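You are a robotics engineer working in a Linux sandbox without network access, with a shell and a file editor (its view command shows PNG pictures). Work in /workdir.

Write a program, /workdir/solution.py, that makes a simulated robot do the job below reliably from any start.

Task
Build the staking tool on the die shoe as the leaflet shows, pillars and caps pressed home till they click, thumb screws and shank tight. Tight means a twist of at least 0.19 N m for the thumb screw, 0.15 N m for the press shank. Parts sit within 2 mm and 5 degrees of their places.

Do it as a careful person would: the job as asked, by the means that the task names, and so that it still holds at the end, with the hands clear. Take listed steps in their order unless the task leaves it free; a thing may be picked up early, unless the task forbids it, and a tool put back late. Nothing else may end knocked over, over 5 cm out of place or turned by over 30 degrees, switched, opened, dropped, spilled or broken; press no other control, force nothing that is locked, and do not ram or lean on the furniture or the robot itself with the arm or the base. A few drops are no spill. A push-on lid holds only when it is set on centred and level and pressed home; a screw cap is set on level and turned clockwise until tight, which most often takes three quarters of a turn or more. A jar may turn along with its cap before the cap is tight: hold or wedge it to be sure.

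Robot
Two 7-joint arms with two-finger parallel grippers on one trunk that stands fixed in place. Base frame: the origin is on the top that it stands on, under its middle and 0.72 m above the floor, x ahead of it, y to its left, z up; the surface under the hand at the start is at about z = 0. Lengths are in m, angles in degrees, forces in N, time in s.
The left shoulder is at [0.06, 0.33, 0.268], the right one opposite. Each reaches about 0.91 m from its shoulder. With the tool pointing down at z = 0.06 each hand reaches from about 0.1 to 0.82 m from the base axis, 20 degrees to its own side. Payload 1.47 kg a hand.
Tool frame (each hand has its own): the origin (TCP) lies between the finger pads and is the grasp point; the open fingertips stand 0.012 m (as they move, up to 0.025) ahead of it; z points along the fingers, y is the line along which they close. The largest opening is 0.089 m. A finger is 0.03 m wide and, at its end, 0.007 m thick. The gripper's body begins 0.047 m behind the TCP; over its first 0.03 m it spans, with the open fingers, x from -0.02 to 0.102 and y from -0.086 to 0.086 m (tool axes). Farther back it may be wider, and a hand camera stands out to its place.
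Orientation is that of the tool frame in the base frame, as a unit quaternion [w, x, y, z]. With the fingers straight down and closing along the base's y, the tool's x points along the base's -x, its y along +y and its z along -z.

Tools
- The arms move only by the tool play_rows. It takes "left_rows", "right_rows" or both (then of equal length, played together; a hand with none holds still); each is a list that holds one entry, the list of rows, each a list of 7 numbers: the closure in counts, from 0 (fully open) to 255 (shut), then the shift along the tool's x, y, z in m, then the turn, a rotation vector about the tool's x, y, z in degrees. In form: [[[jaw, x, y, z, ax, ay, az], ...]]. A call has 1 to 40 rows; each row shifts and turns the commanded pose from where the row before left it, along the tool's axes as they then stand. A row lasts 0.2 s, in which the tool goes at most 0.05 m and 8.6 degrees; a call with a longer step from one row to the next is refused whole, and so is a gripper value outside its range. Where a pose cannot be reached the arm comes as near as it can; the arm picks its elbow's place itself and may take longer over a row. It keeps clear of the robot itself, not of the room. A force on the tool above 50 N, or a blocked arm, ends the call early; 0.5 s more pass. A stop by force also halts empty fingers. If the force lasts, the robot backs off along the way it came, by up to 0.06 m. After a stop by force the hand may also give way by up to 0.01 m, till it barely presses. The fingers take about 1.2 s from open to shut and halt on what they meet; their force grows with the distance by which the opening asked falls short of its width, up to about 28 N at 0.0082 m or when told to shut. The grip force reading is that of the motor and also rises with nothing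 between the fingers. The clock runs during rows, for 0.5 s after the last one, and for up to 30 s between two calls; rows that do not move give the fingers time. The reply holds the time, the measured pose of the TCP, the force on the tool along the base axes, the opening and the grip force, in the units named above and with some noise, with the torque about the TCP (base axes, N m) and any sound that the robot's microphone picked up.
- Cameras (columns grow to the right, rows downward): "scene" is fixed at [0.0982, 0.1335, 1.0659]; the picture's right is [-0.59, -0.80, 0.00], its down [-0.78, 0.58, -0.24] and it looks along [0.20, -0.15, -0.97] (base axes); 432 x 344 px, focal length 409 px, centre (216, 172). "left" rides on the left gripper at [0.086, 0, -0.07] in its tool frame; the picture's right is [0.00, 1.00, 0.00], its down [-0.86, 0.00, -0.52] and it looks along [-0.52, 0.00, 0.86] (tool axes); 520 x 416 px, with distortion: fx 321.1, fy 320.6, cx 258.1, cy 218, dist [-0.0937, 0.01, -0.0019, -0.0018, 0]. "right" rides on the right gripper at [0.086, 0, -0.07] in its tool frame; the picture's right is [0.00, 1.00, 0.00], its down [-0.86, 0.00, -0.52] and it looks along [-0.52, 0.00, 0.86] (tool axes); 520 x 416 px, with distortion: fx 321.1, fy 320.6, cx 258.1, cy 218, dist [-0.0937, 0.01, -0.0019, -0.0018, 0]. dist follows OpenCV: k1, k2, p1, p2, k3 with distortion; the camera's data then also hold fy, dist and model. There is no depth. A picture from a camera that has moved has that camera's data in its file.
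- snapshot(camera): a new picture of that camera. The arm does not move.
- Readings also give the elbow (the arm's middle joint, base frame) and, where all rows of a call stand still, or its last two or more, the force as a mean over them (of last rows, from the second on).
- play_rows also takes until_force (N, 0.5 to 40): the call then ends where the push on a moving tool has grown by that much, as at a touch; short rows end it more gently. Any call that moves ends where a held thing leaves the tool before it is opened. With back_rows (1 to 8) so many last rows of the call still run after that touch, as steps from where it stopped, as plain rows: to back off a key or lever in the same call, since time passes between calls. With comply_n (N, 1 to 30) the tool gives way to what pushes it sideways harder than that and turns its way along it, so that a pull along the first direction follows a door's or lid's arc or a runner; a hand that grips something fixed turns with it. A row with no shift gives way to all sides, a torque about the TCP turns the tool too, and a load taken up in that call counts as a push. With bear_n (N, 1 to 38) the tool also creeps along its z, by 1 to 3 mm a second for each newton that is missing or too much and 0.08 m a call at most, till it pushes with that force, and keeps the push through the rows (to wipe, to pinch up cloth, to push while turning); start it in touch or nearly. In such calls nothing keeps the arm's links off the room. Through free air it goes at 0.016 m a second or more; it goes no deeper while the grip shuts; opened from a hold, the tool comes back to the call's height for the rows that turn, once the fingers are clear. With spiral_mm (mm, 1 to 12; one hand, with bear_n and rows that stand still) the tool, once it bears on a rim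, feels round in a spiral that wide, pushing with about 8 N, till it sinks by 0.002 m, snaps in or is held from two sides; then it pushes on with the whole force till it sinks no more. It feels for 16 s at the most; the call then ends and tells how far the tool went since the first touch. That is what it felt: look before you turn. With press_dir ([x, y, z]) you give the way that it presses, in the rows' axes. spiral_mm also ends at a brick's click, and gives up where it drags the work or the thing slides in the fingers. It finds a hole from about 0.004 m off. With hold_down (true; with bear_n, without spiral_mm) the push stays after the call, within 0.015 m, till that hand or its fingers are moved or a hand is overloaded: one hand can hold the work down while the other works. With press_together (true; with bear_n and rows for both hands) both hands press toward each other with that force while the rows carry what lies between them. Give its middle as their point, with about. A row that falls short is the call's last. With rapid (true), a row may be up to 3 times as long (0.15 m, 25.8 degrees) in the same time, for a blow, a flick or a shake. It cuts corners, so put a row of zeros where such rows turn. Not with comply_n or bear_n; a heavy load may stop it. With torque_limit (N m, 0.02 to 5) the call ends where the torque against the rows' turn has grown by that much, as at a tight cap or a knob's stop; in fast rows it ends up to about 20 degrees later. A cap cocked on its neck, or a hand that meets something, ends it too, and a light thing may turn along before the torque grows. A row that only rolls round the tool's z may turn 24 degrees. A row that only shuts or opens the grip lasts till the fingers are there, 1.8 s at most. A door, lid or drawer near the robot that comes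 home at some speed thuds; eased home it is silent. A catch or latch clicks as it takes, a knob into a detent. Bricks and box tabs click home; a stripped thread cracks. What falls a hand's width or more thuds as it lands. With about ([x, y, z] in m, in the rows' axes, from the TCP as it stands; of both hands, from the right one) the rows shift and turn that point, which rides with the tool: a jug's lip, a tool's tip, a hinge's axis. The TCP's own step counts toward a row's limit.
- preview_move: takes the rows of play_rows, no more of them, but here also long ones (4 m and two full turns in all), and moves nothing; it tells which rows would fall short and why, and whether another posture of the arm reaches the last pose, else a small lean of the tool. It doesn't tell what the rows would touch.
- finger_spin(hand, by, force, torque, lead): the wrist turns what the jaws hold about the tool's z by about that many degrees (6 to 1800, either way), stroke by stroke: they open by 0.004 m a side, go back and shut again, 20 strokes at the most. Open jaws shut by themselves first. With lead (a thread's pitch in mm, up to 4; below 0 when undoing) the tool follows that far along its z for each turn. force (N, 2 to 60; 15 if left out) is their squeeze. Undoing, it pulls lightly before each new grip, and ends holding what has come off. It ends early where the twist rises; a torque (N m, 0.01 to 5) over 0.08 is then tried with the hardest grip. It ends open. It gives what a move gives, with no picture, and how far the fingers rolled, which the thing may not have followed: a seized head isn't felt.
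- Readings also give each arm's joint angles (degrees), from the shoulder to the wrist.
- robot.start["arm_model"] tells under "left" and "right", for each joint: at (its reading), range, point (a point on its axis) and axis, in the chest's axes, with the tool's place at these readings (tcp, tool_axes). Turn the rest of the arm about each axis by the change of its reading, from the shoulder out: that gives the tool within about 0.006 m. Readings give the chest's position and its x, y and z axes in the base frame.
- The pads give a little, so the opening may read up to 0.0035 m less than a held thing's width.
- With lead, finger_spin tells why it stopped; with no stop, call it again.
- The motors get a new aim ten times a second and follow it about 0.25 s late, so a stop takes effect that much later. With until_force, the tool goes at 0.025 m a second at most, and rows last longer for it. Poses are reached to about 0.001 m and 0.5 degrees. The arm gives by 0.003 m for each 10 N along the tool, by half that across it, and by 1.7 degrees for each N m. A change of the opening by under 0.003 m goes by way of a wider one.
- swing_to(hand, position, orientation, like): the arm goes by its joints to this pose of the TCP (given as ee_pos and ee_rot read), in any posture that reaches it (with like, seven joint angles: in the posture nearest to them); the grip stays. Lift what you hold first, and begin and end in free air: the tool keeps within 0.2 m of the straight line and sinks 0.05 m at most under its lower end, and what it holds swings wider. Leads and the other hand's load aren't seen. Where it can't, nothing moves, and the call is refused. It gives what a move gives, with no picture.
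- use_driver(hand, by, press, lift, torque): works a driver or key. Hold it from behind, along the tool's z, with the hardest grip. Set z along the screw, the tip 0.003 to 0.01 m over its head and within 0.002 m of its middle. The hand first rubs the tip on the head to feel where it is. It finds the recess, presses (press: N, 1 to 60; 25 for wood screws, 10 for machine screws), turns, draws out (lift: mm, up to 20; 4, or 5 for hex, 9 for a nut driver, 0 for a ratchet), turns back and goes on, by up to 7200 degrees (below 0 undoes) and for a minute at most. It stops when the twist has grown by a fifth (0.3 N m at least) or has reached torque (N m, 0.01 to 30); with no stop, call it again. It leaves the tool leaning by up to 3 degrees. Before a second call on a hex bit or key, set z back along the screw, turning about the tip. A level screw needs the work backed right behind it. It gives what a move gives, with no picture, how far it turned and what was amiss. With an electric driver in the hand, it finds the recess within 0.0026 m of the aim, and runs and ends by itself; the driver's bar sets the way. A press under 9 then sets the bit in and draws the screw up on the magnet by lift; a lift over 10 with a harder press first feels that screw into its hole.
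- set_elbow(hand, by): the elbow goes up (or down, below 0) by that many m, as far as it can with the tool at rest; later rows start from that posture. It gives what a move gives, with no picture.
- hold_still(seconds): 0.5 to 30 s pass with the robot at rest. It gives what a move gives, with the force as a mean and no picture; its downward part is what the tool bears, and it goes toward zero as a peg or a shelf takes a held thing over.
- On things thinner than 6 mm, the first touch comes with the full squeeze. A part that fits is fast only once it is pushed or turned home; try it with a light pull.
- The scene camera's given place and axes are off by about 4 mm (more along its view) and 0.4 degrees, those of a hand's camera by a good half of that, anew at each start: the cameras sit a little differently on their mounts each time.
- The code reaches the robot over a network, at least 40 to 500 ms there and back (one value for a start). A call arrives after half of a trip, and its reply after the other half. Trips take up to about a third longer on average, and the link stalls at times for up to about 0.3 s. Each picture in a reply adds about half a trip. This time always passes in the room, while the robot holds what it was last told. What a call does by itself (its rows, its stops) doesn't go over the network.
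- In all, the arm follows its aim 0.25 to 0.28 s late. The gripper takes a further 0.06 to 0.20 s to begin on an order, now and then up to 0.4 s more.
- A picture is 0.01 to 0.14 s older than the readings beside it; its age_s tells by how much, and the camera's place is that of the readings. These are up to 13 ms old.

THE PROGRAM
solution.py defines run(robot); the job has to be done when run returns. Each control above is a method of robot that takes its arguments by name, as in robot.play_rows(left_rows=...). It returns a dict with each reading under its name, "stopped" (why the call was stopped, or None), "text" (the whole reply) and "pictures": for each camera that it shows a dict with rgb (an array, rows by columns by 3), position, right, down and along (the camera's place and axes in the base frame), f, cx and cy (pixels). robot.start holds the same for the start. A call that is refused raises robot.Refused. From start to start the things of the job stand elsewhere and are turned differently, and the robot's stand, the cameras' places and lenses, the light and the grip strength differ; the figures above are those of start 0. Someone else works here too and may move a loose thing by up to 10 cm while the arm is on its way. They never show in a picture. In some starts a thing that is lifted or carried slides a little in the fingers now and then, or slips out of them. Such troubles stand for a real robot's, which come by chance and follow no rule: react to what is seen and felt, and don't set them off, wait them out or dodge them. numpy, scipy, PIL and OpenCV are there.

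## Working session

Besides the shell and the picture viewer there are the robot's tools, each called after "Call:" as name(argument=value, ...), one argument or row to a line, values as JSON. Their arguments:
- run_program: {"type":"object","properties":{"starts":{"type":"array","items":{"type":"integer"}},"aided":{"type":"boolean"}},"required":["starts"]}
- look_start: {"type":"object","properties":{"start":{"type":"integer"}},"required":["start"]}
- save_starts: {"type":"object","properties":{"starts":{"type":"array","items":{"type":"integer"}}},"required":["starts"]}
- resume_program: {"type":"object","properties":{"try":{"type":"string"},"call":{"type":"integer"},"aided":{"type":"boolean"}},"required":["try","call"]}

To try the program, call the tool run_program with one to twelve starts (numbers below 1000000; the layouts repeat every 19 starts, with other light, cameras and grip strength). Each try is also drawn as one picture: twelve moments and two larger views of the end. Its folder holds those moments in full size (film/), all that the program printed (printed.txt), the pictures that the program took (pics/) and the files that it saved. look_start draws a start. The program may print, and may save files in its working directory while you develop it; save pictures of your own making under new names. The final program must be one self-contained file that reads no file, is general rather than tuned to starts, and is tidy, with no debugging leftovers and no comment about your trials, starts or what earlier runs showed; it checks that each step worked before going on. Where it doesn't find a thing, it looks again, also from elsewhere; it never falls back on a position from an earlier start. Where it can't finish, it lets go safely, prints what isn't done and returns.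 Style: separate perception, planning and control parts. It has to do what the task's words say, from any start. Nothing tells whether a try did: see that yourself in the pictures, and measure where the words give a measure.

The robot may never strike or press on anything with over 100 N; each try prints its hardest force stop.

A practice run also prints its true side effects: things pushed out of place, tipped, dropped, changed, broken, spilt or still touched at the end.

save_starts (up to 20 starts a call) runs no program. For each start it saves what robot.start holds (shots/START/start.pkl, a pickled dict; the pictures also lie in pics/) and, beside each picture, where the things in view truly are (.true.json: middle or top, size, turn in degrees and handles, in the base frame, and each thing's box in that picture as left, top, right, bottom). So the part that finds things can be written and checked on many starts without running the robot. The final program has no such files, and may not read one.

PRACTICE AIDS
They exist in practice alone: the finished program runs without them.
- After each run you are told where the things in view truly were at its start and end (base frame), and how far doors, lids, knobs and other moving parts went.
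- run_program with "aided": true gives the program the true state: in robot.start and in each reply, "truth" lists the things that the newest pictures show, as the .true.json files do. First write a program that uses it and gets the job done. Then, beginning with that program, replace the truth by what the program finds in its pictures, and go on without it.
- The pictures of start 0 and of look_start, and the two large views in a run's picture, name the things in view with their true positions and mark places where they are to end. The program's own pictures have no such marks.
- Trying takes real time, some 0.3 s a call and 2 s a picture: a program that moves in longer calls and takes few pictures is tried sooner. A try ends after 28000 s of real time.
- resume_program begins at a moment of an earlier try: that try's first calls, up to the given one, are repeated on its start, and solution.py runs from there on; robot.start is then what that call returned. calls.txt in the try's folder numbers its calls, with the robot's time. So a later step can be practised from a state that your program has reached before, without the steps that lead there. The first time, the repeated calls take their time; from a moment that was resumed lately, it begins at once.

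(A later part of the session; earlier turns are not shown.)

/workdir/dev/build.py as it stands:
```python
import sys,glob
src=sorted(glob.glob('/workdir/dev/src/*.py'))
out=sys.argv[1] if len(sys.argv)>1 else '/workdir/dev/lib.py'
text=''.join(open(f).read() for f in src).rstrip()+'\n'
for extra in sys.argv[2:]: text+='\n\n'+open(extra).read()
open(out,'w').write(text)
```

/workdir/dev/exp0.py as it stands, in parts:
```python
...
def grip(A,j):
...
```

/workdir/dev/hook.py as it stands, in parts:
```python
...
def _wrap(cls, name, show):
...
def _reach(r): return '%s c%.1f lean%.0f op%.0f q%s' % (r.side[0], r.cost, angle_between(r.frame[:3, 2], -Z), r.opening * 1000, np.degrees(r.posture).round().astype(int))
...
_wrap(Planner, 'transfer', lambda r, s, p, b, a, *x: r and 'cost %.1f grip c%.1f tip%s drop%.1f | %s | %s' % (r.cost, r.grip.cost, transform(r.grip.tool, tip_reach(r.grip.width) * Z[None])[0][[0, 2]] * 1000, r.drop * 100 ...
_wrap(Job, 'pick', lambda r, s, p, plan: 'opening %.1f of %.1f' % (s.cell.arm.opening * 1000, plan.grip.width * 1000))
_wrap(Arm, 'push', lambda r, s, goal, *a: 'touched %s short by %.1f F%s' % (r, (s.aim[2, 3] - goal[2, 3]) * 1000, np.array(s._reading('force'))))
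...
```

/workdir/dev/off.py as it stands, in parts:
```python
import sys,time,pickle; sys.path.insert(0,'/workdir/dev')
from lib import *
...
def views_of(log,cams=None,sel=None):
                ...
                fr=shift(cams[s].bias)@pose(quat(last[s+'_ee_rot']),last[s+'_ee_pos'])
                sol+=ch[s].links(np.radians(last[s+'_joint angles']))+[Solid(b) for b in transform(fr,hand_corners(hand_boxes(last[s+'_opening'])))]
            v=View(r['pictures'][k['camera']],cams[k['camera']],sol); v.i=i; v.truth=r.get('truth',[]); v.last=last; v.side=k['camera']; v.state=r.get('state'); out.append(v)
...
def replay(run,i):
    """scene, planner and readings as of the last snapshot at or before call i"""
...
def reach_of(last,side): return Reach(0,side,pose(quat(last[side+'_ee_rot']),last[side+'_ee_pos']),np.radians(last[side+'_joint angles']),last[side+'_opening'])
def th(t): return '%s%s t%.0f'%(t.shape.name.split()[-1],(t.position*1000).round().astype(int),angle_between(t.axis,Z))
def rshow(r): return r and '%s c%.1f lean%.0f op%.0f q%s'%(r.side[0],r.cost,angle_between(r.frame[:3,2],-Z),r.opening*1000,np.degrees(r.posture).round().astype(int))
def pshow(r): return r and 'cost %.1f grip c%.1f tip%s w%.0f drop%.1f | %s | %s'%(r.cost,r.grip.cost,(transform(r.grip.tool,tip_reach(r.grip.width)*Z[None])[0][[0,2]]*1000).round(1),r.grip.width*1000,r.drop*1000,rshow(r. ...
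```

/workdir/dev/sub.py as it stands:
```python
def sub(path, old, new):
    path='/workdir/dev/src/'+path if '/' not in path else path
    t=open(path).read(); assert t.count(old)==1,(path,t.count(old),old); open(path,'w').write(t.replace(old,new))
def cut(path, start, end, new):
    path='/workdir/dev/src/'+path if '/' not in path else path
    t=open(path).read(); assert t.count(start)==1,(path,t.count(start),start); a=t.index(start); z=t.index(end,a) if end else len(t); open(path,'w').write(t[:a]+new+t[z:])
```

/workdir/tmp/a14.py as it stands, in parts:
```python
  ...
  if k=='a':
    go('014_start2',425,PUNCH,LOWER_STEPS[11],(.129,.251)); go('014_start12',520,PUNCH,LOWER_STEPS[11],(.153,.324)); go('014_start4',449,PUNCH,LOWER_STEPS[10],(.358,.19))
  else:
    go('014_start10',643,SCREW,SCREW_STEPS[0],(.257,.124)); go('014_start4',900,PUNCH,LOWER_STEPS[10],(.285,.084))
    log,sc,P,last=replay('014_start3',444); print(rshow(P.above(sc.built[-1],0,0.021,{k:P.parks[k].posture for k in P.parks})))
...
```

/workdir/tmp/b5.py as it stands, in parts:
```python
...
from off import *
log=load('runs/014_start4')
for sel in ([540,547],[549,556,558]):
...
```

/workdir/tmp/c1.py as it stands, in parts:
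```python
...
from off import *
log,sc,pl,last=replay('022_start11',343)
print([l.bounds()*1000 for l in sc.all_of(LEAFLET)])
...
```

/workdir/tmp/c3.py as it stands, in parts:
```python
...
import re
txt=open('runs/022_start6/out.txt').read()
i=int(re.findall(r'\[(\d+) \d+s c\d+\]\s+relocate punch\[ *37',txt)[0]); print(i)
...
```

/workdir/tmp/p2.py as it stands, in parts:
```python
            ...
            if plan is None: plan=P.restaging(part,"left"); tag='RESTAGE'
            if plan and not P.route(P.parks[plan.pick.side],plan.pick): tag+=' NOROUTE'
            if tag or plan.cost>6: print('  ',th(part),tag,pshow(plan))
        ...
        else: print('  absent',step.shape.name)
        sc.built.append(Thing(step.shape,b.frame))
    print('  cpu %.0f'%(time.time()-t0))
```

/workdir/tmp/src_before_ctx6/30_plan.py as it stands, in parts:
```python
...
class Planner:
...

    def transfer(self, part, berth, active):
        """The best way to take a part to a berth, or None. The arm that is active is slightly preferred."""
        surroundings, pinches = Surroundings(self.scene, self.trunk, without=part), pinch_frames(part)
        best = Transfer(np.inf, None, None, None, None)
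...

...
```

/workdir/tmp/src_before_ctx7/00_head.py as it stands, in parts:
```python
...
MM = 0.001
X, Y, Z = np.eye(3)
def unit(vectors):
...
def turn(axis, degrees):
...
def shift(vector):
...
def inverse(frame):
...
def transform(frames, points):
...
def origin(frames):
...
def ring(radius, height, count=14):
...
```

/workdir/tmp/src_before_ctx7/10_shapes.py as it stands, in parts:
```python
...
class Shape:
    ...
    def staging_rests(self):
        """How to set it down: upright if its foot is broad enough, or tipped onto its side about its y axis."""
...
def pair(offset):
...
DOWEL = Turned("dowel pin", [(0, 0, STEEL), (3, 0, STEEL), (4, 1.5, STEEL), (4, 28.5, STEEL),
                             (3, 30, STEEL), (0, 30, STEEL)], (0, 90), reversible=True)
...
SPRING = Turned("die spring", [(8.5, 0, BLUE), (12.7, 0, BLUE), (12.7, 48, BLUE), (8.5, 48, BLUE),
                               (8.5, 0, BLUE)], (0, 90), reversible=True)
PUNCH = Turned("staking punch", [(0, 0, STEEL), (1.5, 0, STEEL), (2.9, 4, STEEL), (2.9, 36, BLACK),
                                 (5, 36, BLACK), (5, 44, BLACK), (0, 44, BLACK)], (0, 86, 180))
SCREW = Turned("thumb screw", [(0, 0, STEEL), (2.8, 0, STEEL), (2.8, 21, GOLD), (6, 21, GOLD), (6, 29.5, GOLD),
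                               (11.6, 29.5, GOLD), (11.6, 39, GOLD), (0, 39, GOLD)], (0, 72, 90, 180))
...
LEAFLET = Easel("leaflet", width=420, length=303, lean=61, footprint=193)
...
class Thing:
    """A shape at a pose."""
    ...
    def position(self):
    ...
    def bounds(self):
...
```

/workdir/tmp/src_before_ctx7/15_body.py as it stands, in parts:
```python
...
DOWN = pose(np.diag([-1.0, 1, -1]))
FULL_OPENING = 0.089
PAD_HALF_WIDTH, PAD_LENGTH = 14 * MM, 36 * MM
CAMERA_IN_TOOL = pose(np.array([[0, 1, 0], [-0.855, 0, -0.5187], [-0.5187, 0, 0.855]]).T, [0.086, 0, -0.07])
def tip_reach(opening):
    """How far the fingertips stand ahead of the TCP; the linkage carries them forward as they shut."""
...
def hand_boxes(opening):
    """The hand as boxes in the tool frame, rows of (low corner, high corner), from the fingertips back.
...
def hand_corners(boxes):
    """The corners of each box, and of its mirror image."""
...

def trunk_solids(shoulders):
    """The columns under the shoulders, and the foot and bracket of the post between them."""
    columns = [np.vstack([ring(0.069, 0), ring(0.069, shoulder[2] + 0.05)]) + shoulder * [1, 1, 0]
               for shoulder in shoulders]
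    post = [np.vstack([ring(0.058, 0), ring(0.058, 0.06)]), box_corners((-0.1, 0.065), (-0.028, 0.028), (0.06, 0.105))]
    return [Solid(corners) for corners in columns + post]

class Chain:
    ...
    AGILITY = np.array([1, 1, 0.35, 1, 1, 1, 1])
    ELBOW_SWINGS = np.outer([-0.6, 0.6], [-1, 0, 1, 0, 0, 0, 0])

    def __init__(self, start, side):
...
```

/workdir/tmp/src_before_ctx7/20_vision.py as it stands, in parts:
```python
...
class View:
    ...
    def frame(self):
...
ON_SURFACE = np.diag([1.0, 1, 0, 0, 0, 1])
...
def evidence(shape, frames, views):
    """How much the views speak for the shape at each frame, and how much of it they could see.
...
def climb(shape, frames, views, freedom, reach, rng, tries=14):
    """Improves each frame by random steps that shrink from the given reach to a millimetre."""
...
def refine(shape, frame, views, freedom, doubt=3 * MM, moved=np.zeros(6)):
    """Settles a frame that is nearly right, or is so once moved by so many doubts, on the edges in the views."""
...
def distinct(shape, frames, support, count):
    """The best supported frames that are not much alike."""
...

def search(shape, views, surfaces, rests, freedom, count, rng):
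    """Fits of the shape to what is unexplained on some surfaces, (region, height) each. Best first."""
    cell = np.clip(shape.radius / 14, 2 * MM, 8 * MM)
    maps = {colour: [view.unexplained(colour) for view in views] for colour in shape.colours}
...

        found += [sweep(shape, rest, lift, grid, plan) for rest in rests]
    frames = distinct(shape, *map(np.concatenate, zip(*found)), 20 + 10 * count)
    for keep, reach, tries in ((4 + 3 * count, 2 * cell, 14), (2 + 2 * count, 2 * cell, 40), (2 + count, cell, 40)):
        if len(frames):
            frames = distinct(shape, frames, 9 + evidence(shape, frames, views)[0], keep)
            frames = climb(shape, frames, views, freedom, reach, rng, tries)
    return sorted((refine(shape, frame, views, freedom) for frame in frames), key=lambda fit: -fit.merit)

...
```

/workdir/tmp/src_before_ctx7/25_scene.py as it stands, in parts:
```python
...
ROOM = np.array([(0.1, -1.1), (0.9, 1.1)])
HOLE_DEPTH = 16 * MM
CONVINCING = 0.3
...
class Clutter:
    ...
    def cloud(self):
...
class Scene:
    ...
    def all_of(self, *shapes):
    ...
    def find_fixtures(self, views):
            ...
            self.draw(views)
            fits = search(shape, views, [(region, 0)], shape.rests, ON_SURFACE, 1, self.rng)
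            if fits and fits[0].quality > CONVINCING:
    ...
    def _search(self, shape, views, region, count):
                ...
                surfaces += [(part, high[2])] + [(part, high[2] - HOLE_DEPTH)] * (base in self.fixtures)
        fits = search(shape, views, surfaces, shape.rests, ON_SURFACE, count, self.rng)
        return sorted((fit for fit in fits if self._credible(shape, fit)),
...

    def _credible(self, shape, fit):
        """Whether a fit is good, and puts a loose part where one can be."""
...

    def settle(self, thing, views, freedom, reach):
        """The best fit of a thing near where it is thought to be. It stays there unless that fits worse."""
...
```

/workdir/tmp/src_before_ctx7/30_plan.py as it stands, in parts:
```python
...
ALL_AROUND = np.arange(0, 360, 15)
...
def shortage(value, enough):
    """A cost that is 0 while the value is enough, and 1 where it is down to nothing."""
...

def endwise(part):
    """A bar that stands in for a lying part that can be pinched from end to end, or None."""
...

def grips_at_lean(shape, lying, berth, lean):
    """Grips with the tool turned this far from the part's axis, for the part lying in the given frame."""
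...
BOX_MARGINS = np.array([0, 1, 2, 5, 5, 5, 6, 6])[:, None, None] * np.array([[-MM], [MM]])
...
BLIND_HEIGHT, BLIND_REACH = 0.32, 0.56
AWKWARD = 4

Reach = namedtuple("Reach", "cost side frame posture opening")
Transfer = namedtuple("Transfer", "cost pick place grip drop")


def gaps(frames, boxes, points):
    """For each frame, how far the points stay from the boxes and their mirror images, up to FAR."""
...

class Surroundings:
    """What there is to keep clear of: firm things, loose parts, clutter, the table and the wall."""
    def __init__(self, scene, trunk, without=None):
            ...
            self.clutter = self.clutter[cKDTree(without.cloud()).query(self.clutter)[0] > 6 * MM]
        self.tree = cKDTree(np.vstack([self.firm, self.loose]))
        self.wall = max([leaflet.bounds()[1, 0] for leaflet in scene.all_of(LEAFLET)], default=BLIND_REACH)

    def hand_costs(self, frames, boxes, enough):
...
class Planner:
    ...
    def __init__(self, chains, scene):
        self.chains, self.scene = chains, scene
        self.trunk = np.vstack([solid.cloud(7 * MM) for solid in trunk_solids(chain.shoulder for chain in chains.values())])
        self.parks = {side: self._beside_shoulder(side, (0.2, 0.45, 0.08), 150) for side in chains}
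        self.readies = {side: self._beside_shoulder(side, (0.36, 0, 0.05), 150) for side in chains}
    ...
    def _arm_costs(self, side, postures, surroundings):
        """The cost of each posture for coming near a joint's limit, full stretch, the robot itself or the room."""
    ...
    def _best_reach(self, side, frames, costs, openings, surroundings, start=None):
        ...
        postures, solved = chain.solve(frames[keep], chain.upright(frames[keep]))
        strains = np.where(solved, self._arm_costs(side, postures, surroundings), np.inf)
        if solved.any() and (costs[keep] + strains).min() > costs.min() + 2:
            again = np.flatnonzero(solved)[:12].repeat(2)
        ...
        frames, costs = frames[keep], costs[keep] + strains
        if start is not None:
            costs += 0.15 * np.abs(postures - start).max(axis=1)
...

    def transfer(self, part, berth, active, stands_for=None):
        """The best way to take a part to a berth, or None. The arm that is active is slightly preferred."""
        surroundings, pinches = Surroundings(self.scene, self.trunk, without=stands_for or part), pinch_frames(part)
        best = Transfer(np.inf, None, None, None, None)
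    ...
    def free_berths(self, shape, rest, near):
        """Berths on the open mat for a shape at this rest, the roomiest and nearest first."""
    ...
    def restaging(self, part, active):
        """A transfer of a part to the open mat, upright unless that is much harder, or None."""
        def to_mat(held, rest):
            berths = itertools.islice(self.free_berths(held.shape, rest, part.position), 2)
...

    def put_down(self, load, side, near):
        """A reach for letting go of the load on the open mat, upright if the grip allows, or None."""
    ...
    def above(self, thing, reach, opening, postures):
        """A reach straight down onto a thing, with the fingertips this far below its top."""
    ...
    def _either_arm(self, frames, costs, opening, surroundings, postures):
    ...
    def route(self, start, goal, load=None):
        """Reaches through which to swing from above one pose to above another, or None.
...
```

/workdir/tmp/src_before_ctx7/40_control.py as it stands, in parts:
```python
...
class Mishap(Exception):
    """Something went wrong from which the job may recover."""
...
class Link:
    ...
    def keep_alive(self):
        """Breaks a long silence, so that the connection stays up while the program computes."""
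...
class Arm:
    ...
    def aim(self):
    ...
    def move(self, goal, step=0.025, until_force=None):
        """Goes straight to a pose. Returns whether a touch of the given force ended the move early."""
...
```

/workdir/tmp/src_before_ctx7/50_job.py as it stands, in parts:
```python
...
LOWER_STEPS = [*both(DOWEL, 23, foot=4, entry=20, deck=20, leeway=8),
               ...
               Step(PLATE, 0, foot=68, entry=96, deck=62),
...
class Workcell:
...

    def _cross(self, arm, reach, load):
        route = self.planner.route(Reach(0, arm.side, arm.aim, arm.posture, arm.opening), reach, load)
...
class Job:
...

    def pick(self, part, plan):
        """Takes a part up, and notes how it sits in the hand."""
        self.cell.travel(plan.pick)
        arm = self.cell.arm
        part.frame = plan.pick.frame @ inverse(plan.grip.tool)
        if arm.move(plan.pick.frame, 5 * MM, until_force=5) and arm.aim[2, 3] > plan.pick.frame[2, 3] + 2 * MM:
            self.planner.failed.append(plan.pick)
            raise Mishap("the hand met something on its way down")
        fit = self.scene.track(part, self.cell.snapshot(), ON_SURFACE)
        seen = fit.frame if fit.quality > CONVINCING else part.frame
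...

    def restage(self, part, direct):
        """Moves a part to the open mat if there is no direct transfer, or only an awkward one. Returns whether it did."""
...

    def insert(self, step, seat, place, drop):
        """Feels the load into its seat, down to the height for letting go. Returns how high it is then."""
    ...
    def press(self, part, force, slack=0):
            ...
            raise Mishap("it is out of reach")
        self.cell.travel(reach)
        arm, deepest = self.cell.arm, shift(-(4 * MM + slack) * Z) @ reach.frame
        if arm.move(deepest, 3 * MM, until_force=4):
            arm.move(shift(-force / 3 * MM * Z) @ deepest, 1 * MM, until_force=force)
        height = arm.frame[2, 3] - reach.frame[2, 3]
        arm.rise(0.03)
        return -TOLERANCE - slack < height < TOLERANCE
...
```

```bash
cd /workdir && cat > tmp/e1.py <<'E'
import sys; sys.path.insert(0,'dev')
from sub import *
# wall and tall columns
sub('30_plan.py','''        self.tree = cKDTree(np.vstack([self.firm, self.loose]))
        self.wall = max([leaflet.bounds()[1, 0] for leaflet in scene.all_of(LEAFLET)], default=BLIND_REACH)
''','''        self.tree = cKDTree(np.vstack([self.firm[self.firm[:, 2] < COLUMN_HEIGHT], self.loose]))
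        self.wall = next((leaflet.bounds()[1, 0] for leaflet in scene.all_of(LEAFLET)), BLIND_REACH)
''')
sub('15_body.py','''def trunk_solids(shoulders):
    """The columns under the shoulders, and the foot and bracket of the post between them."""
    columns = [np.vstack([ring(0.069, 0), ring(0.069, shoulder[2] + 0.05)]) + shoulder * [1, 1, 0]
               for shoulder in shoulders]
''','''def trunk_solids(shoulders, height=COLUMN_HEIGHT):
    """The columns at the shoulders, and the foot and bracket of the post between them."""
    columns = [np.vstack([ring(0.069, 0), ring(0.069, height)]) + shoulder * [1, 1, 0] for shoulder in shoulders]
''')
sub('15_body.py','''FULL_OPENING = 0.089
''','''COLUMN_HEIGHT, ELBOW_HEIGHT = 0.318, 0.6
FULL_OPENING = 0.089
''')
sub('30_plan.py','''        self.trunk = np.vstack([solid.cloud(7 * MM) for solid in trunk_solids(chain.shoulder for chain in chains.values())])
''','''        trunk = trunk_solids((chain.shoulder for chain in chains.values()), ELBOW_HEIGHT)
        self.trunk = np.vstack([solid.cloud(7 * MM) for solid in trunk])
''')
# no elbow swings
cut('30_plan.py','''        strains = np.where(solved, self._arm_costs(side, postures, surroundings), np.inf)
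''','''        if start is not None:''','''        frames, costs = frames[keep], costs[keep] + np.where(solved, self._arm_costs(side, postures, surroundings), np.inf)
''')
sub('15_body.py','''    ELBOW_SWINGS = np.outer([-0.6, 0.6], [-1, 0, 1, 0, 0, 0, 0])
''','')
# no endwise grip
cut('30_plan.py','def endwise(part):','def grips_at_lean','')
sub('30_plan.py','''    def transfer(self, part, berth, active, stands_for=None):''','''    def transfer(self, part, berth, active):''')
sub('30_plan.py','without=stands_for or part)','without=part)')
cut('30_plan.py','''        def to_mat(held, rest):''','''    def put_down''','''        ranked = []
        for number, rest in enumerate(part.shape.staging_rests()):
            berths = itertools.islice(self.free_berths(part.shape, rest, part.position), 2)
            if plan := next(filter(None, (self.transfer(part, berth, active) for berth in berths)), None):
                ranked.append((plan.cost + 6 * number, plan))
        return min(ranked, key=lambda pair: pair[0])[1] if ranked else None

    def shove(self, part, postures):
        """A reach beside a part, and the stroke from there by which shut fingers push it into the open; or None."""
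        surroundings, points = Surroundings(self.scene, self.trunk, without=part), part.cloud()
        obstacles = np.vstack([surroundings.firm, surroundings.loose, surroundings.clutter])
        tree = cKDTree(obstacles[obstacles[:, 2] > points[:, 2].min() + 2 * MM])
        passing = tree.query(points[::4] + np.multiply.outer(np.linspace(0.2, 1, 9), STROKES)[:, :, None])[0].min(axis=(0, 2))
        room = tree.query(part.position + STROKES + np.outer([0, 0.07], Z)[:, None])[0]
        costs = np.where(passing > 2 * MM, shortage(passing, 0.01) + 6 * shortage(room, 0.1).sum(axis=0), np.inf)
        boxes, best, least = hand_boxes(0) + BOX_MARGINS, None, np.inf
        for k in np.argsort(costs):
            if costs[k] + 1 >= least:
                break
            self.scene.keep_alive()
            frames, hand_costs = shoving_frames(points, STROKES[k])
            hand_costs += np.max([surroundings.hand_costs(shift(share * STROKES[k]) @ frames, boxes, 6 * MM)
                                  for share in (0, 0.5, 1)], axis=0)
            reach = self._either_arm(frames, hand_costs, 0, surroundings, postures)
            if reach and costs[k] + reach.cost < least:
                best, least = (reach, STROKES[k]), costs[k] + reach.cost
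        return best

''')
sub('30_plan.py','''class Surroundings:''','''def shoving_frames(points, stroke):
    """Frames from which shut fingers, led along the stroke, catch a part with these points; and their costs."""
    ahead, fingertip = unit(stroke), hand_boxes(0)[:1]
    across = np.cross(Z, ahead)
    corners = transform(SHOVING_TURNS, hand_corners(fingertip).reshape(-1, 3))
    tips = transform(SHOVING_TURNS, tip_reach(0) * Z[None])[:, 0]
    starts = (np.outer((points @ ahead).min() - 4 * MM - (corners @ ahead).max(axis=1), ahead)
              + np.outer((points.mean(axis=0) - tips) @ across, across)
              + np.outer(points[:, 2].min() + 1.5 * MM - corners[..., 2].min(axis=1), Z))
    offsets = np.linspace(-0.018, 0.018, 7)
    frames = shift(starts + np.outer(offsets, across)[:, None]) @ SHOVING_TURNS
    bites = -np.min([gaps(shift(share * stroke) @ frames.reshape(-1, 4, 4), fingertip, points[::2])
                     for share in np.linspace(0.15, 0.6, 7)], axis=0).reshape(len(offsets), -1)
    costs = shortage(bites, 3 * MM) + (offsets[:, None] / 0.015) ** 2 + 2 * (1 + SHOVING_TURNS[:, 2, 2])
    return frames[bites > 1.5 * MM], costs[bites > 1.5 * MM]


class Surroundings:''')
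sub('30_plan.py','''AWKWARD = 4
''','''AWKWARD = 4
STROKES = np.vstack([ring(length, 0, len(ALL_AROUND)) for length in (0.045, 0.075)])
SHOVING_TURNS = np.concatenate([turn(Z, ALL_AROUND) @ turn(axis, lean) @ DOWN
                                for axis, leans in ((X, (0, -25, 25, -40, 40)), (Y, (-25, 25))) for lean in leans])
''')
# fits that cannot be
sub('20_vision.py','''def search(shape, views, surfaces, rests, freedom, count, rng):
    """Fits of the shape to what is unexplained on some surfaces, (region, height) each. Best first."""
''','''def search(shape, views, surfaces, count, rng, possible=lambda part: True):
    """Possible fits of the shape to what is unexplained on some surfaces, (region, height) each. Best first."""
''')
sub('20_vision.py','for rest in rests]\n    frames = distinct','for rest in shape.rests]\n    frames = distinct')
sub('20_vision.py','''        if len(frames):
            frames = distinct(shape, frames, 9 + evidence(shape, frames, views)[0], keep)
            frames = climb(shape, frames, views, freedom, reach, rng, tries)
    return sorted((refine(shape, frame, views, freedom) for frame in frames)''','''        frames = np.array([frame for frame in frames if possible(Thing(shape, frame))])
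        if len(frames):
            frames = distinct(shape, frames, 9 + evidence(shape, frames, views)[0], keep)
            frames = climb(shape, frames, views, ON_SURFACE, reach, rng, tries)
    return sorted((refine(shape, frame, views, ON_SURFACE) for frame in frames)''')
sub('25_scene.py','search(shape, views, [(region, 0)], shape.rests, ON_SURFACE, 1, self.rng)','search(shape, views, [(region, 0)], 1, self.rng)')
sub('25_scene.py','search(shape, views, surfaces, shape.rests, ON_SURFACE, count, self.rng)','search(shape, views, surfaces, count, self.rng, self._possible)')
cut('25_scene.py','    def _credible','    def settle','''    def _possible(self, part):
        """Whether a loose part can be there. It sinks into a fixture only if it is slim enough for a hole."""
        points = part.cloud()
        slim = np.ptp(points[points[:, 2] < points[:, 2].min() + HOLE_DEPTH, :2], axis=0).max() < HOLE_WIDTH
        taken = self.built + (self.all_of(LEAFLET) if slim else self.fixtures)
        return not any(map(part.overlaps, taken + [thing for thing in self.phantoms if thing.shape is part.shape]))

    def _credible(self, shape, fit):
        return fit.quality > CONVINCING and fit.merit > 0.25 and self._possible(Thing(shape, fit.frame))

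''')
sub('25_scene.py','HOLE_DEPTH = 16 * MM','HOLE_DEPTH, HOLE_WIDTH = 16 * MM, 20 * MM')
# job
sub('50_job.py','''    def pick(self, part, plan):
        """Takes a part up, and notes how it sits in the hand."""
        self.cell.travel(plan.pick)
        arm = self.cell.arm
        part.frame = plan.pick.frame @ inverse(plan.grip.tool)
        if arm.move(plan.pick.frame, 5 * MM, until_force=5) and arm.aim[2, 3] > plan.pick.frame[2, 3] + 2 * MM:
            self.planner.failed.append(plan.pick)
            raise Mishap("the hand met something on its way down")
''','''    def pick(self, part, plan):
        """Takes a part up, and notes how it sits in the hand."""
        arm = self.cell.descend(plan.pick)
        part.frame = plan.pick.frame @ inverse(plan.grip.tool)
''')
sub('50_job.py','''        self.cell.travel(reach)
        arm = self.cell.arm
        if arm.move(reach.frame, 4 * MM, until_force=5):
            raise Mishap("the hand met something on its way down")
        tight = False
''','''        arm, tight = self.cell.descend(reach), False
''')
sub('50_job.py','''    def _cross(self''','''    def descend(self, reach):
        """Brings the empty hand to a pose from above, feeling its way. Returns the arm."""
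        self.travel(reach)
        if self.arm.move(reach.frame, 5 * MM, until_force=5) and self.arm.aim[2, 3] > reach.frame[2, 3] + 2 * MM:
            self.planner.failed.append(reach)
            raise Mishap("the hand met something on its way down")
        return self.arm

    def _cross(self''')
cut('50_job.py','    def restage(self','    def insert','''    def shove(self, part):
        """Pushes a part out into the open with the shut fingers."""
        found = self.planner.shove(part, self.cell.postures())
        if found is None:
            raise Mishap("there is no way to grip it or to push it")
        reach, stroke = found
        arm = self.cell.descend(reach)
        arm.move(shift(stroke) @ reach.frame, 3 * MM, until_force=8)
        part.frame = shift(origin(arm.aim) - origin(reach.frame)) @ part.frame
        arm.move(shift(-5 * MM * unit(stroke)) @ arm.aim)

    def restage(self, part, direct):
        """Moves a part to the open mat if there is no direct transfer, or only an awkward one. Returns whether it did."""
        if direct and direct.pick.cost < AWKWARD:
            return False
        plan = self.planner.restaging(part, self.cell.arm.side)
        if direct and (plan is None or plan.pick.cost > direct.pick.cost - 2):
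            plan = direct
        if plan is None or (plan.pick.cost > AWKWARD and self.visits[part] % 2 == 0):
            self.shove(part)
        elif plan is not direct:
            self.pick(part, plan)
            self.set_down(plan.place, plan.place.frame @ inverse(plan.grip.tool))
        else:
            return False
        return True

''')
E
python tmp/e1.py && python dev/build.py && cat > tmp/c4.py <<'E'
import sys; sys.path.insert(0,'/workdir/dev')
from off import *
for run,i,shape,near in (('022_start6',471,PUNCH,(.372,-.077)),('022_start12',654,PUNCH,(.153,.324)),('014_start2',425,PUNCH,(.129,.251)),('022_start17',162,DOWEL,(.136,.265)),('014_start4',900,PUNCH,(.285,.084)),('014_start10',643,SCREW,(.257,.124))):
    log,sc,P,last=replay(run,i); del log
    part=min([t for t in sc.loose if t.shape is shape],key=lambda t:np.linalg.norm(t.position[:2]-near)); t=time.time()
    f=P.shove(part,{s:np.radians(last[s+'_joint angles']) for s in P.chains})
    print(run,th(part),part.axis,'%.0fs'%(time.time()-t), f and (rshow(f[0]),f[1]*1000,transform(f[0].frame,tip_reach(0)*Z[None])*1000,'x',f[0].frame[:3,0],'z',f[0].frame[:3,2]))
E
export OMP_NUM_THREADS=1 OPENBLAS_NUM_THREADS=1; python tmp/c4.py
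```

```text
022_start6 punch[371 -77   4] t86 [0.26 0.96 0.07] 197s ('l c2.1 lean25 op0 q[ 40  34   1 104  18  62 -60]', array([ 19.41, -72.44,   0.  ]), array([[379.14, -30.11,   4.46]]), 'x', array([-0., -1.,  0.]), 'z', array([-0.42,  0.  , -0.91]))
022_start12 punch[153 324   4] t86 [0.33 0.94 0.07] 100s ('r c3.0 lean25 op0 q[73 45  2 87 30 53 69]', array([19.41, 72.44,  0.  ]), array([[144.61, 292.04,   7.84]]), 'x', array([ 0.88, -0.23, -0.42]), 'z', array([-0.41,  0.11, -0.91]))
014_start2 punch[128 250   4] t86 [ 0.94 -0.34  0.07] 29s ('r c1.1 lean40 op0 q[ 79  28   5 122  99  21 -40]', array([72.44, 19.41,  0.  ]), array([[ 88.94, 237.79,   6.  ]]), 'x', array([0.87, 0.5 , 0.  ]), 'z', array([-0.32,  0.56, -0.77]))
022_start17 pin[136 265  15] t0 [0. 0. 1.] 15s ('r c2.3 lean40 op0 q[ 68  49   3  85  45  60 -34]', array([-19.41, -72.44,   0.  ]), array([[135.86, 288.31,   6.  ]]), 'x', array([0.26, 0.97, 0.  ]), 'z', array([-0.62,  0.17, -0.77]))
014_start4 punch[508  20  22] t0 [0. 0. 1.] 155s None
014_start10 screw[257 124  20] t180 [ 0.  0. -1.] 12s ('r c1.3 lean25 op0 q[ 72  23  -2 127 -48  31  23]', array([-75.,   0.,   0.]), array([[284.26, 117.69,   4.46]]), 'x', array([0., 1., 0.]), 'z', array([ 0.42, -0.  , -0.91]))
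```

```bash
cd /workdir && cat > tmp/e2.py <<'E'
import sys; sys.path.insert(0,'dev')
from sub import *
cut('30_plan.py','''        boxes, best, least = hand_boxes(0) + BOX_MARGINS, None, np.inf
''','''    def put_down''','''        boxes, found = hand_boxes(0) + BOX_MARGINS, []
        for stroke in STROKES[np.argsort(costs)[:np.isfinite(costs).sum()]]:
            self.scene.keep_alive()
            frames, costs = shoving_frames(points, stroke)
            for share, part_of_hand in ((0, boxes[:2]), (0, boxes[2:]), (1, boxes)):
                costs += surroundings.hand_costs(shift(share * stroke) @ frames, part_of_hand, 6 * MM)
                frames, costs = frames[costs < 2 * AWKWARD], costs[costs < 2 * AWKWARD]
            if reach := self._either_arm(frames, costs, 0, surroundings, postures):
                found.append((reach, stroke))
                if reach.cost < len(found) + 1.5:
                    break
        return min(found, key=lambda pair: pair[0].cost, default=None)

''')
sub('30_plan.py','np.concatenate([turn(Z, ALL_AROUND) @','np.concatenate([turn(Z, ALL_AROUND[::2]) @')
sub('30_plan.py','''    frames = shift(starts + np.outer(offsets, across)[:, None]) @ SHOVING_TURNS
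''','''    frames = shift(starts + np.outer(offsets, across)[:, None]) @ SHOVING_TURNS
''')
E
python tmp/e2.py && python dev/build.py && export OMP_NUM_THREADS=1 OPENBLAS_NUM_THREADS=1; python tmp/c4.py
```

```text
022_start6 punch[371 -77   4] t86 [0.26 0.96 0.07] 4s ('l c2.1 lean25 op0 q[ 40  34   1 104  18  62 -60]', array([ 19.41, -72.44,   0.  ]), array([[379.14, -30.11,   4.46]]), 'x', array([-0., -1.,  0.]), 'z', array([-0.42,  0.  , -0.91]))
022_start12 punch[153 324   4] t86 [0.33 0.94 0.07] 1s ('r c3.2 lean25 op0 q[73 50  2 78 26 62 59]', array([19.41, 72.44,  0.  ]), array([[143.42, 287.61,   7.84]]), 'x', array([ 0.91, -0.  , -0.42]), 'z', array([-0.42,  0.  , -0.91]))
014_start2 punch[128 250   4] t86 [ 0.94 -0.34  0.07] 1s ('r c1.8 lean40 op0 q[ 67  54   2  74  37  73 140]', array([-19.41, -72.44,   0.  ]), array([[142.75, 270.73,   6.  ]]), 'x', array([-0., -1.,  0.]), 'z', array([-0.64,  0.  , -0.77]))
022_start17 pin[136 265  15] t0 [0. 0. 1.] 1s ('r c1.7 lean40 op0 q[ 68  43   3  96  55  47 -30]', array([-19.41, -72.44,   0.  ]), array([[136.6 , 291.08,   6.  ]]), 'x', array([0.5 , 0.87, 0.  ]), 'z', array([-0.56,  0.32, -0.77]))
014_start4 punch[508  20  22] t0 [0. 0. 1.] 2s None
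014_start10 screw[257 124  20] t180 [ 0.  0. -1.] 1s ('r c1.5 lean25 op0 q[ 72  23  -2 127 -48  31  23]', array([-75.,   0.,   0.]), array([[284.26, 117.69,   4.46]]), 'x', array([0., 1., 0.]), 'z', array([ 0.42, -0.  , -0.91]))
```

```bash
cd /workdir && cat > tmp/c5.py <<'E'
import sys; sys.path.insert(0,'/workdir/dev')
from off import *
class J: pass
log,sc,P,last=replay('022_start17',162); j=J(); j.scene=sc; j.seat=lambda *a: Job.seat(j,*a)
part=min([t for t in sc.loose if t.shape is DOWEL],key=lambda t:np.linalg.norm(t.position[:2]-(.136,.265)))
plan=P.transfer(part,Job.berth(j,LOWER_STEPS[1]),'left'); print(pshow(plan))
for r in P.route(P.parks[plan.pick.side],plan.pick): print(rshow(r),origin(r.frame)*1000)
for r in P.route(plan.pick,plan.place,Thing(DOWEL,inverse(plan.grip.tool))): print(rshow(r),origin(r.frame)*1000)
log,sc,P,last=replay('022_start11',342)
for r in P.route(reach_of(last,'left'),P.parks['left']): print(rshow(r),origin(r.frame)*1000)
E
export OMP_NUM_THREADS=1 OPENBLAS_NUM_THREADS=1; python tmp/c5.py
python - <<'E'
import re
t=open('/workdir/tmp/p2.py').read()
t=t.replace('''            if plan and not''','''            if plan is None: f=P.shove(part,{k:P.parks[k].posture for k in P.parks}); tag+=' SHOVE %s'%(f and rshow(f[0]))
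            if plan and not''')
t=t.replace('''        sc.built.append(Thing(step.shape,b.frame))
''','''        sc.built.append(Thing(step.shape,b.frame)); po={k:P.parks[k].posture for k in P.parks}
        for name,r in [('press',P.above(sc.built[-1],0,0.0215*(step.shape is SPRING),po))]+[('turn',P.above(sc.built[-1],0.011,step.shape.size[0]+0.013,po))]*bool(step.lead):
            if r is None or r.cost>4: print('   ',name,step.shape.name,step.offset,rshow(r))
''')
open('/workdir/tmp/p2.py','w').write(t)
E
(python tmp/p2.py 014_start3 014_start2 014_start4 014_start10 > tmp/p2a.txt 2>&1 &  python tmp/p2.py 014_start1 022_start12 022_start6 013_start5 > tmp/p2b.txt 2>&1; wait); cat tmp/p2a.txt tmp/p2b.txt | cut -c1-220
```

```text
cost 4.6 grip c2.9 tip[6.4 5. ] w8 drop8.0 | r c0.9 lean30 op22 q[ 74  33   3 108  49  34  77] | r c0.6 lean30 op22 q[ 57  26   2 116  47  40  66]
r c0.9 lean0 op22 q[-66   3   0  94   0  83 -96] [ 260.  -779.8  347.9]
r c0.9 lean15 op22 q[-22 -17   1 132  17  64 -42] [ 442.3  -416.31  249.66]
r c0.9 lean26 op22 q[ 25  -4   2 139  38  45  10] [406.63 -73.19 150.74]
r c0.9 lean30 op22 q[ 73  22   2 108  40  43  87] [140.31 260.81 139.12]
r c0.6 lean30 op22 q[ 73  24   2 109  42  41  85] [140.31 260.81 119.1 ]
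r c0.6 lean30 op22 q[ 56  18   2 116  42  46  73] [271.53 168.96 119.1 ]
l c0.0 lean15 op89 q[ 69  43   0  56   6  68 -23] [ 302.9  -347.2   250.57]
l c0.0 lean10 op89 q[ 23  -2   0 118   5  55 -49] [510.94 117.84 252.56]
l c0.0 lean5 op89 q[-21 -15   0 122   2  68 -73] [455.51 475.69 293.9 ]
l c0.0 lean0 op89 q[-66   3   0  94   0  83 -96] [260.  780.  348.1]
/workdir/dev/lib.py:402: RuntimeWarning: invalid value encountered in sqrt
  return np.sqrt(0.055 ** 2 - (0.0355 - (FULL_OPENING - opening) / 2) ** 2) - 0.030
014_start3 ['l c0.0 lean0 op89 q[-66   3   0  94   0  83 -96]', 'r c0.0 lean0 op89 q[-66   3   0  94   0  83 -96]'] ['l c0.0 lean0 op89 q[  0 -23   0 125   0  78 -30]', 'r c0.0 lean0 op89 q[  0 -23   0 125   0  78 -30]']
   punch[397 480   4] t86  cost 8.7 grip c6.6 tip[ 2.3 10.6] w10 drop20.0 | l c0.3 lean26 op24 q[-18  22   0 123 -10  60 -13] | l c1.8 lean60 op24 q[   5    0    0  152   42   80 -159]
   punch[472 520   4] t86  cost 8.8 grip c6.6 tip[ 2.3 10.6] w10 drop20.0 | l c0.1 lean26 op24 q[-33  14   2 140  61  26  63] | l c2.0 lean60 op24 q[   2    0    0  152   40   80 -160]
   plate[97 84  8] t0 RESTAGE SHOVE l c1.0 lean25 op0 q[ 76  11   0 140  -7  53  82] None
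   shank[296 136  13] t90 RESTAGE cost 3.5 grip c2.5 tip[-0.6  2.7] w20 drop-0.0 | l c0.7 lean31 op32 q[ 22   7   0 147  34  51  47] | l c0.2 lean30 op38 q[ 55  28   1 115  36  53  45]
  cpu 135
014_start2 ['l c0.0 lean0 op89 q[-66   3   0  94   0  83 -96]', 'r c0.0 lean0 op89 q[-66   3   0  94   0  83 -96]'] 
   punch[376  81   4] t86  cost 12.4 grip c8.2 tip[ 8.2 10.3] w10 drop18.7 | l c3.4 lean56 op14 q[   8   23    1  136   67   62 -157] | l c0.9 lean30 op24 q[ 65   2   0 136 -34  58 -48]
   punch[128 250   4] t86  cost 9.0 grip c6.6 tip[ 2.3 10.6] w10 drop20.0 | r c0.7 lean26 op24 q[ 72  37   2 103  36  45  67] | r c1.5 lean60 op24 q[ 84  19  -1 127 -66  69 144]
  cpu 28
014_start4 ['l c0.0 lean0 op89 q[-66   3   0  94   0  83 -96]', 'r c0.0 lean0 op89 q[-66   3   0  94   0  83 -96]'] 
   punch[358 189   4] t86  cost 11.8 grip c6.7 tip[-1.6 14.1] w10 drop20.0 | r c3.2 lean11 op14 q[55 44  1 87 12 54 58] | r c1.7 lean75 op24 q[ 96  25  -1 129 -79  78 154]
   punch[442 294   4] t86 RESTAGE cost 5.1 grip c3.9 tip[0.7 8.1] w6 drop2.0 | l c0.8 lean19 op24 q[  0   6   5 162  -3  -6   0] | l c0.4 lean19 op24 q[-10  11  -2 144 -50  18  95]
   shank[352 150  13] t90 RESTAGE cost 4.9 grip c3.4 tip[ -1.3 -10. ] w20 drop0.0 | l c0.4 lean30 op38 q[ 21  16   0 133  20  58  11] | l c1.2 lean60 op38 q[ 57  53  -1  82 -28  99 156]
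  cpu 68
014_start10 ['l c0.0 lean0 op89 q[-66   3   0  94   0  83 -96]', 'r c0.0 lean0 op89 q[-66   3   0  94   0  83 -96]'] 
   punch[460 298   4] t86  cost 8.1 grip c6.6 tip[ 2.3 10.6] w10 drop20.0 | l c0.2 lean26 op24 q[ -2  27   0 116  12  62  17] | l c1.3 lean60 op24 q[ 89   4   0 149 -76  63 149]
   punch[385 459   4] t86  cost 10.9 grip c8.2 tip[ 8.2 10.3] w10 drop18.7 | l c1.9 lean56 op24 q[ -1  38  -1 107 -26  86 162] | l c0.9 lean30 op24 q[ 48 -14  -1 157  53  32  77]
  cpu 74
/workdir/dev/lib.py:402: RuntimeWarning: invalid value encountered in sqrt
  return np.sqrt(0.055 ** 2 - (0.0355 - (FULL_OPENING - opening) / 2) ** 2) - 0.030
014_start1 ['l c0.0 lean0 op89 q[-66   3   0  94   0  83 -96]', 'r c0.0 lean0 op89 q[-66   3   0  94   0  83 -96]'] ['l c0.0 lean0 op89 q[  0 -23   0 125   0  78 -30]', 'r c0.0 lean0 op89 q[  0 -23   0 125   0  78 -30]']
   punch[200 208   4] t86  cost 10.1 grip c6.6 tip[ 2.3 10.6] w10 drop20.0 | l c1.9 lean26 op24 q[ 62 -11   0 168 -24  46 -22] | l c1.6 lean60 op24 q[ -13    1    0  151   52   75 -155]
   punch[451 150   4] t86  cost 12.0 grip c7.7 tip[-2.1 28. ] w10 drop13.5 | r c0.8 lean11 op18 q[ 55  42  -1  94 -11  37 -19] | r c3.4 lean90 op24 q[  91   40   -2  116 -104   83  157]
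   shank[489 397  13] t90 RESTAGE cost 6.3 grip c3.9 tip[-6. 17.] w23 drop0.0 | l c1.1 lean16 op32 q[-10  26   0 115   4  54 -10] | l c1.2 lean75 op38 q[ 78  39  -2 117 -68  82 157]
  cpu 81
022_start12 ['l c0.0 lean0 op89 q[-66   3   0  94   0  83 -96]', 'r c0.0 lean0 op89 q[-66   3   0  94   0  83 -96]'] 
  absent dowel pin
   pillar[227  94  12] t90 RESTAGE SHOVE None None
   punch[151 182   4] t86  cost 12.6 grip c10.5 tip[-1.6 14.1] w10 drop20.0 | r c0.6 lean11 op24 q[  74   31    1  109   13   46 -128] | r c1.3 lean75 op24 q[ 96  25  -1 129 -79  78 -26]
   punch[153 324   4] t86 RESTAGE SHOVE r c3.2 lean25 op0 q[73 50  2 78 26 62 59] None
  cpu 70
022_start6 ['l c0.0 lean0 op89 q[-66   3   0  94   0  83 -96]', 'r c0.0 lean0 op89 q[-66   3   0  94   0  83 -96]'] 
   pillar[277 -39  12] t90 RESTAGE SHOVE None None
   punch[371 -77   4] t86 RESTAGE SHOVE r c2.1 lean25 op0 q[ 35  28   0 114  16  60 -65] None
   punch[411 336   4] t86 RESTAGE cost 3.8 grip c3.3 tip[ -0.2 -10.4] w6 drop2.1 | l c0.3 lean11 op24 q[  0   2   0 155 -30  20 -86] | l c0.1 lean11 op24 q[ -4  14  -1 137 -20  33 -62]
  cpu 74
013_start5 ['l c0.0 lean0 op89 q[-66   3   0  94   0  83 -96]', 'r c0.0 lean0 op89 q[-66   3   0  94   0  83 -96]'] 
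   punch[429 121   4] t86  cost 10.3 grip c7.1 tip[ 0.1 10.4] w10 drop20.0 | r c0.3 lean12 op24 q[ 55  44  -1  85 -10  59 -15] | r c2.7 lean75 op24 q[ 96  32  -2 119 -78  79 150]
   punch[402  26   4] t86  cost 8.7 grip c6.6 tip[ 2.3 10.6] w10 drop20.0 | l c0.1 lean26 op24 q[ 32  15   2 138  58  28  62] | l c1.9 lean60 op24 q[   2    8    0  142   40   82 -158]
   screw[269 268   9] t72 RESTAGE cost 3.3 grip c1.9 tip[-5.8  2.6] w23 drop0.0 | r c1.0 lean6 op37 q[ 69  48   0  78   4  58 -22] | r c0.2 lean3 op37 q[ 58  46   0  83  -1  54 -17]
  cpu 83
```

```bash
cd /workdir && cat >> dev/hook.py <<'E'
E
python - <<'E'
p='/workdir/dev/hook.py'; t=open(p).read()
t=t.replace("_wrap(Job, 'pick',","_wrap(Planner, 'shove', lambda r, s, p, po: r and '%s stroke %s' % (_reach(r[0]), r[1] * 1000) or 'NONE')\n_wrap(Job, 'pick',")
open(p,'w').write(t)
E
python dev/build.py solution.py dev/hook.py && python -c "import ast;ast.parse(open('solution.py').read())"
```

```text
(no output)
```

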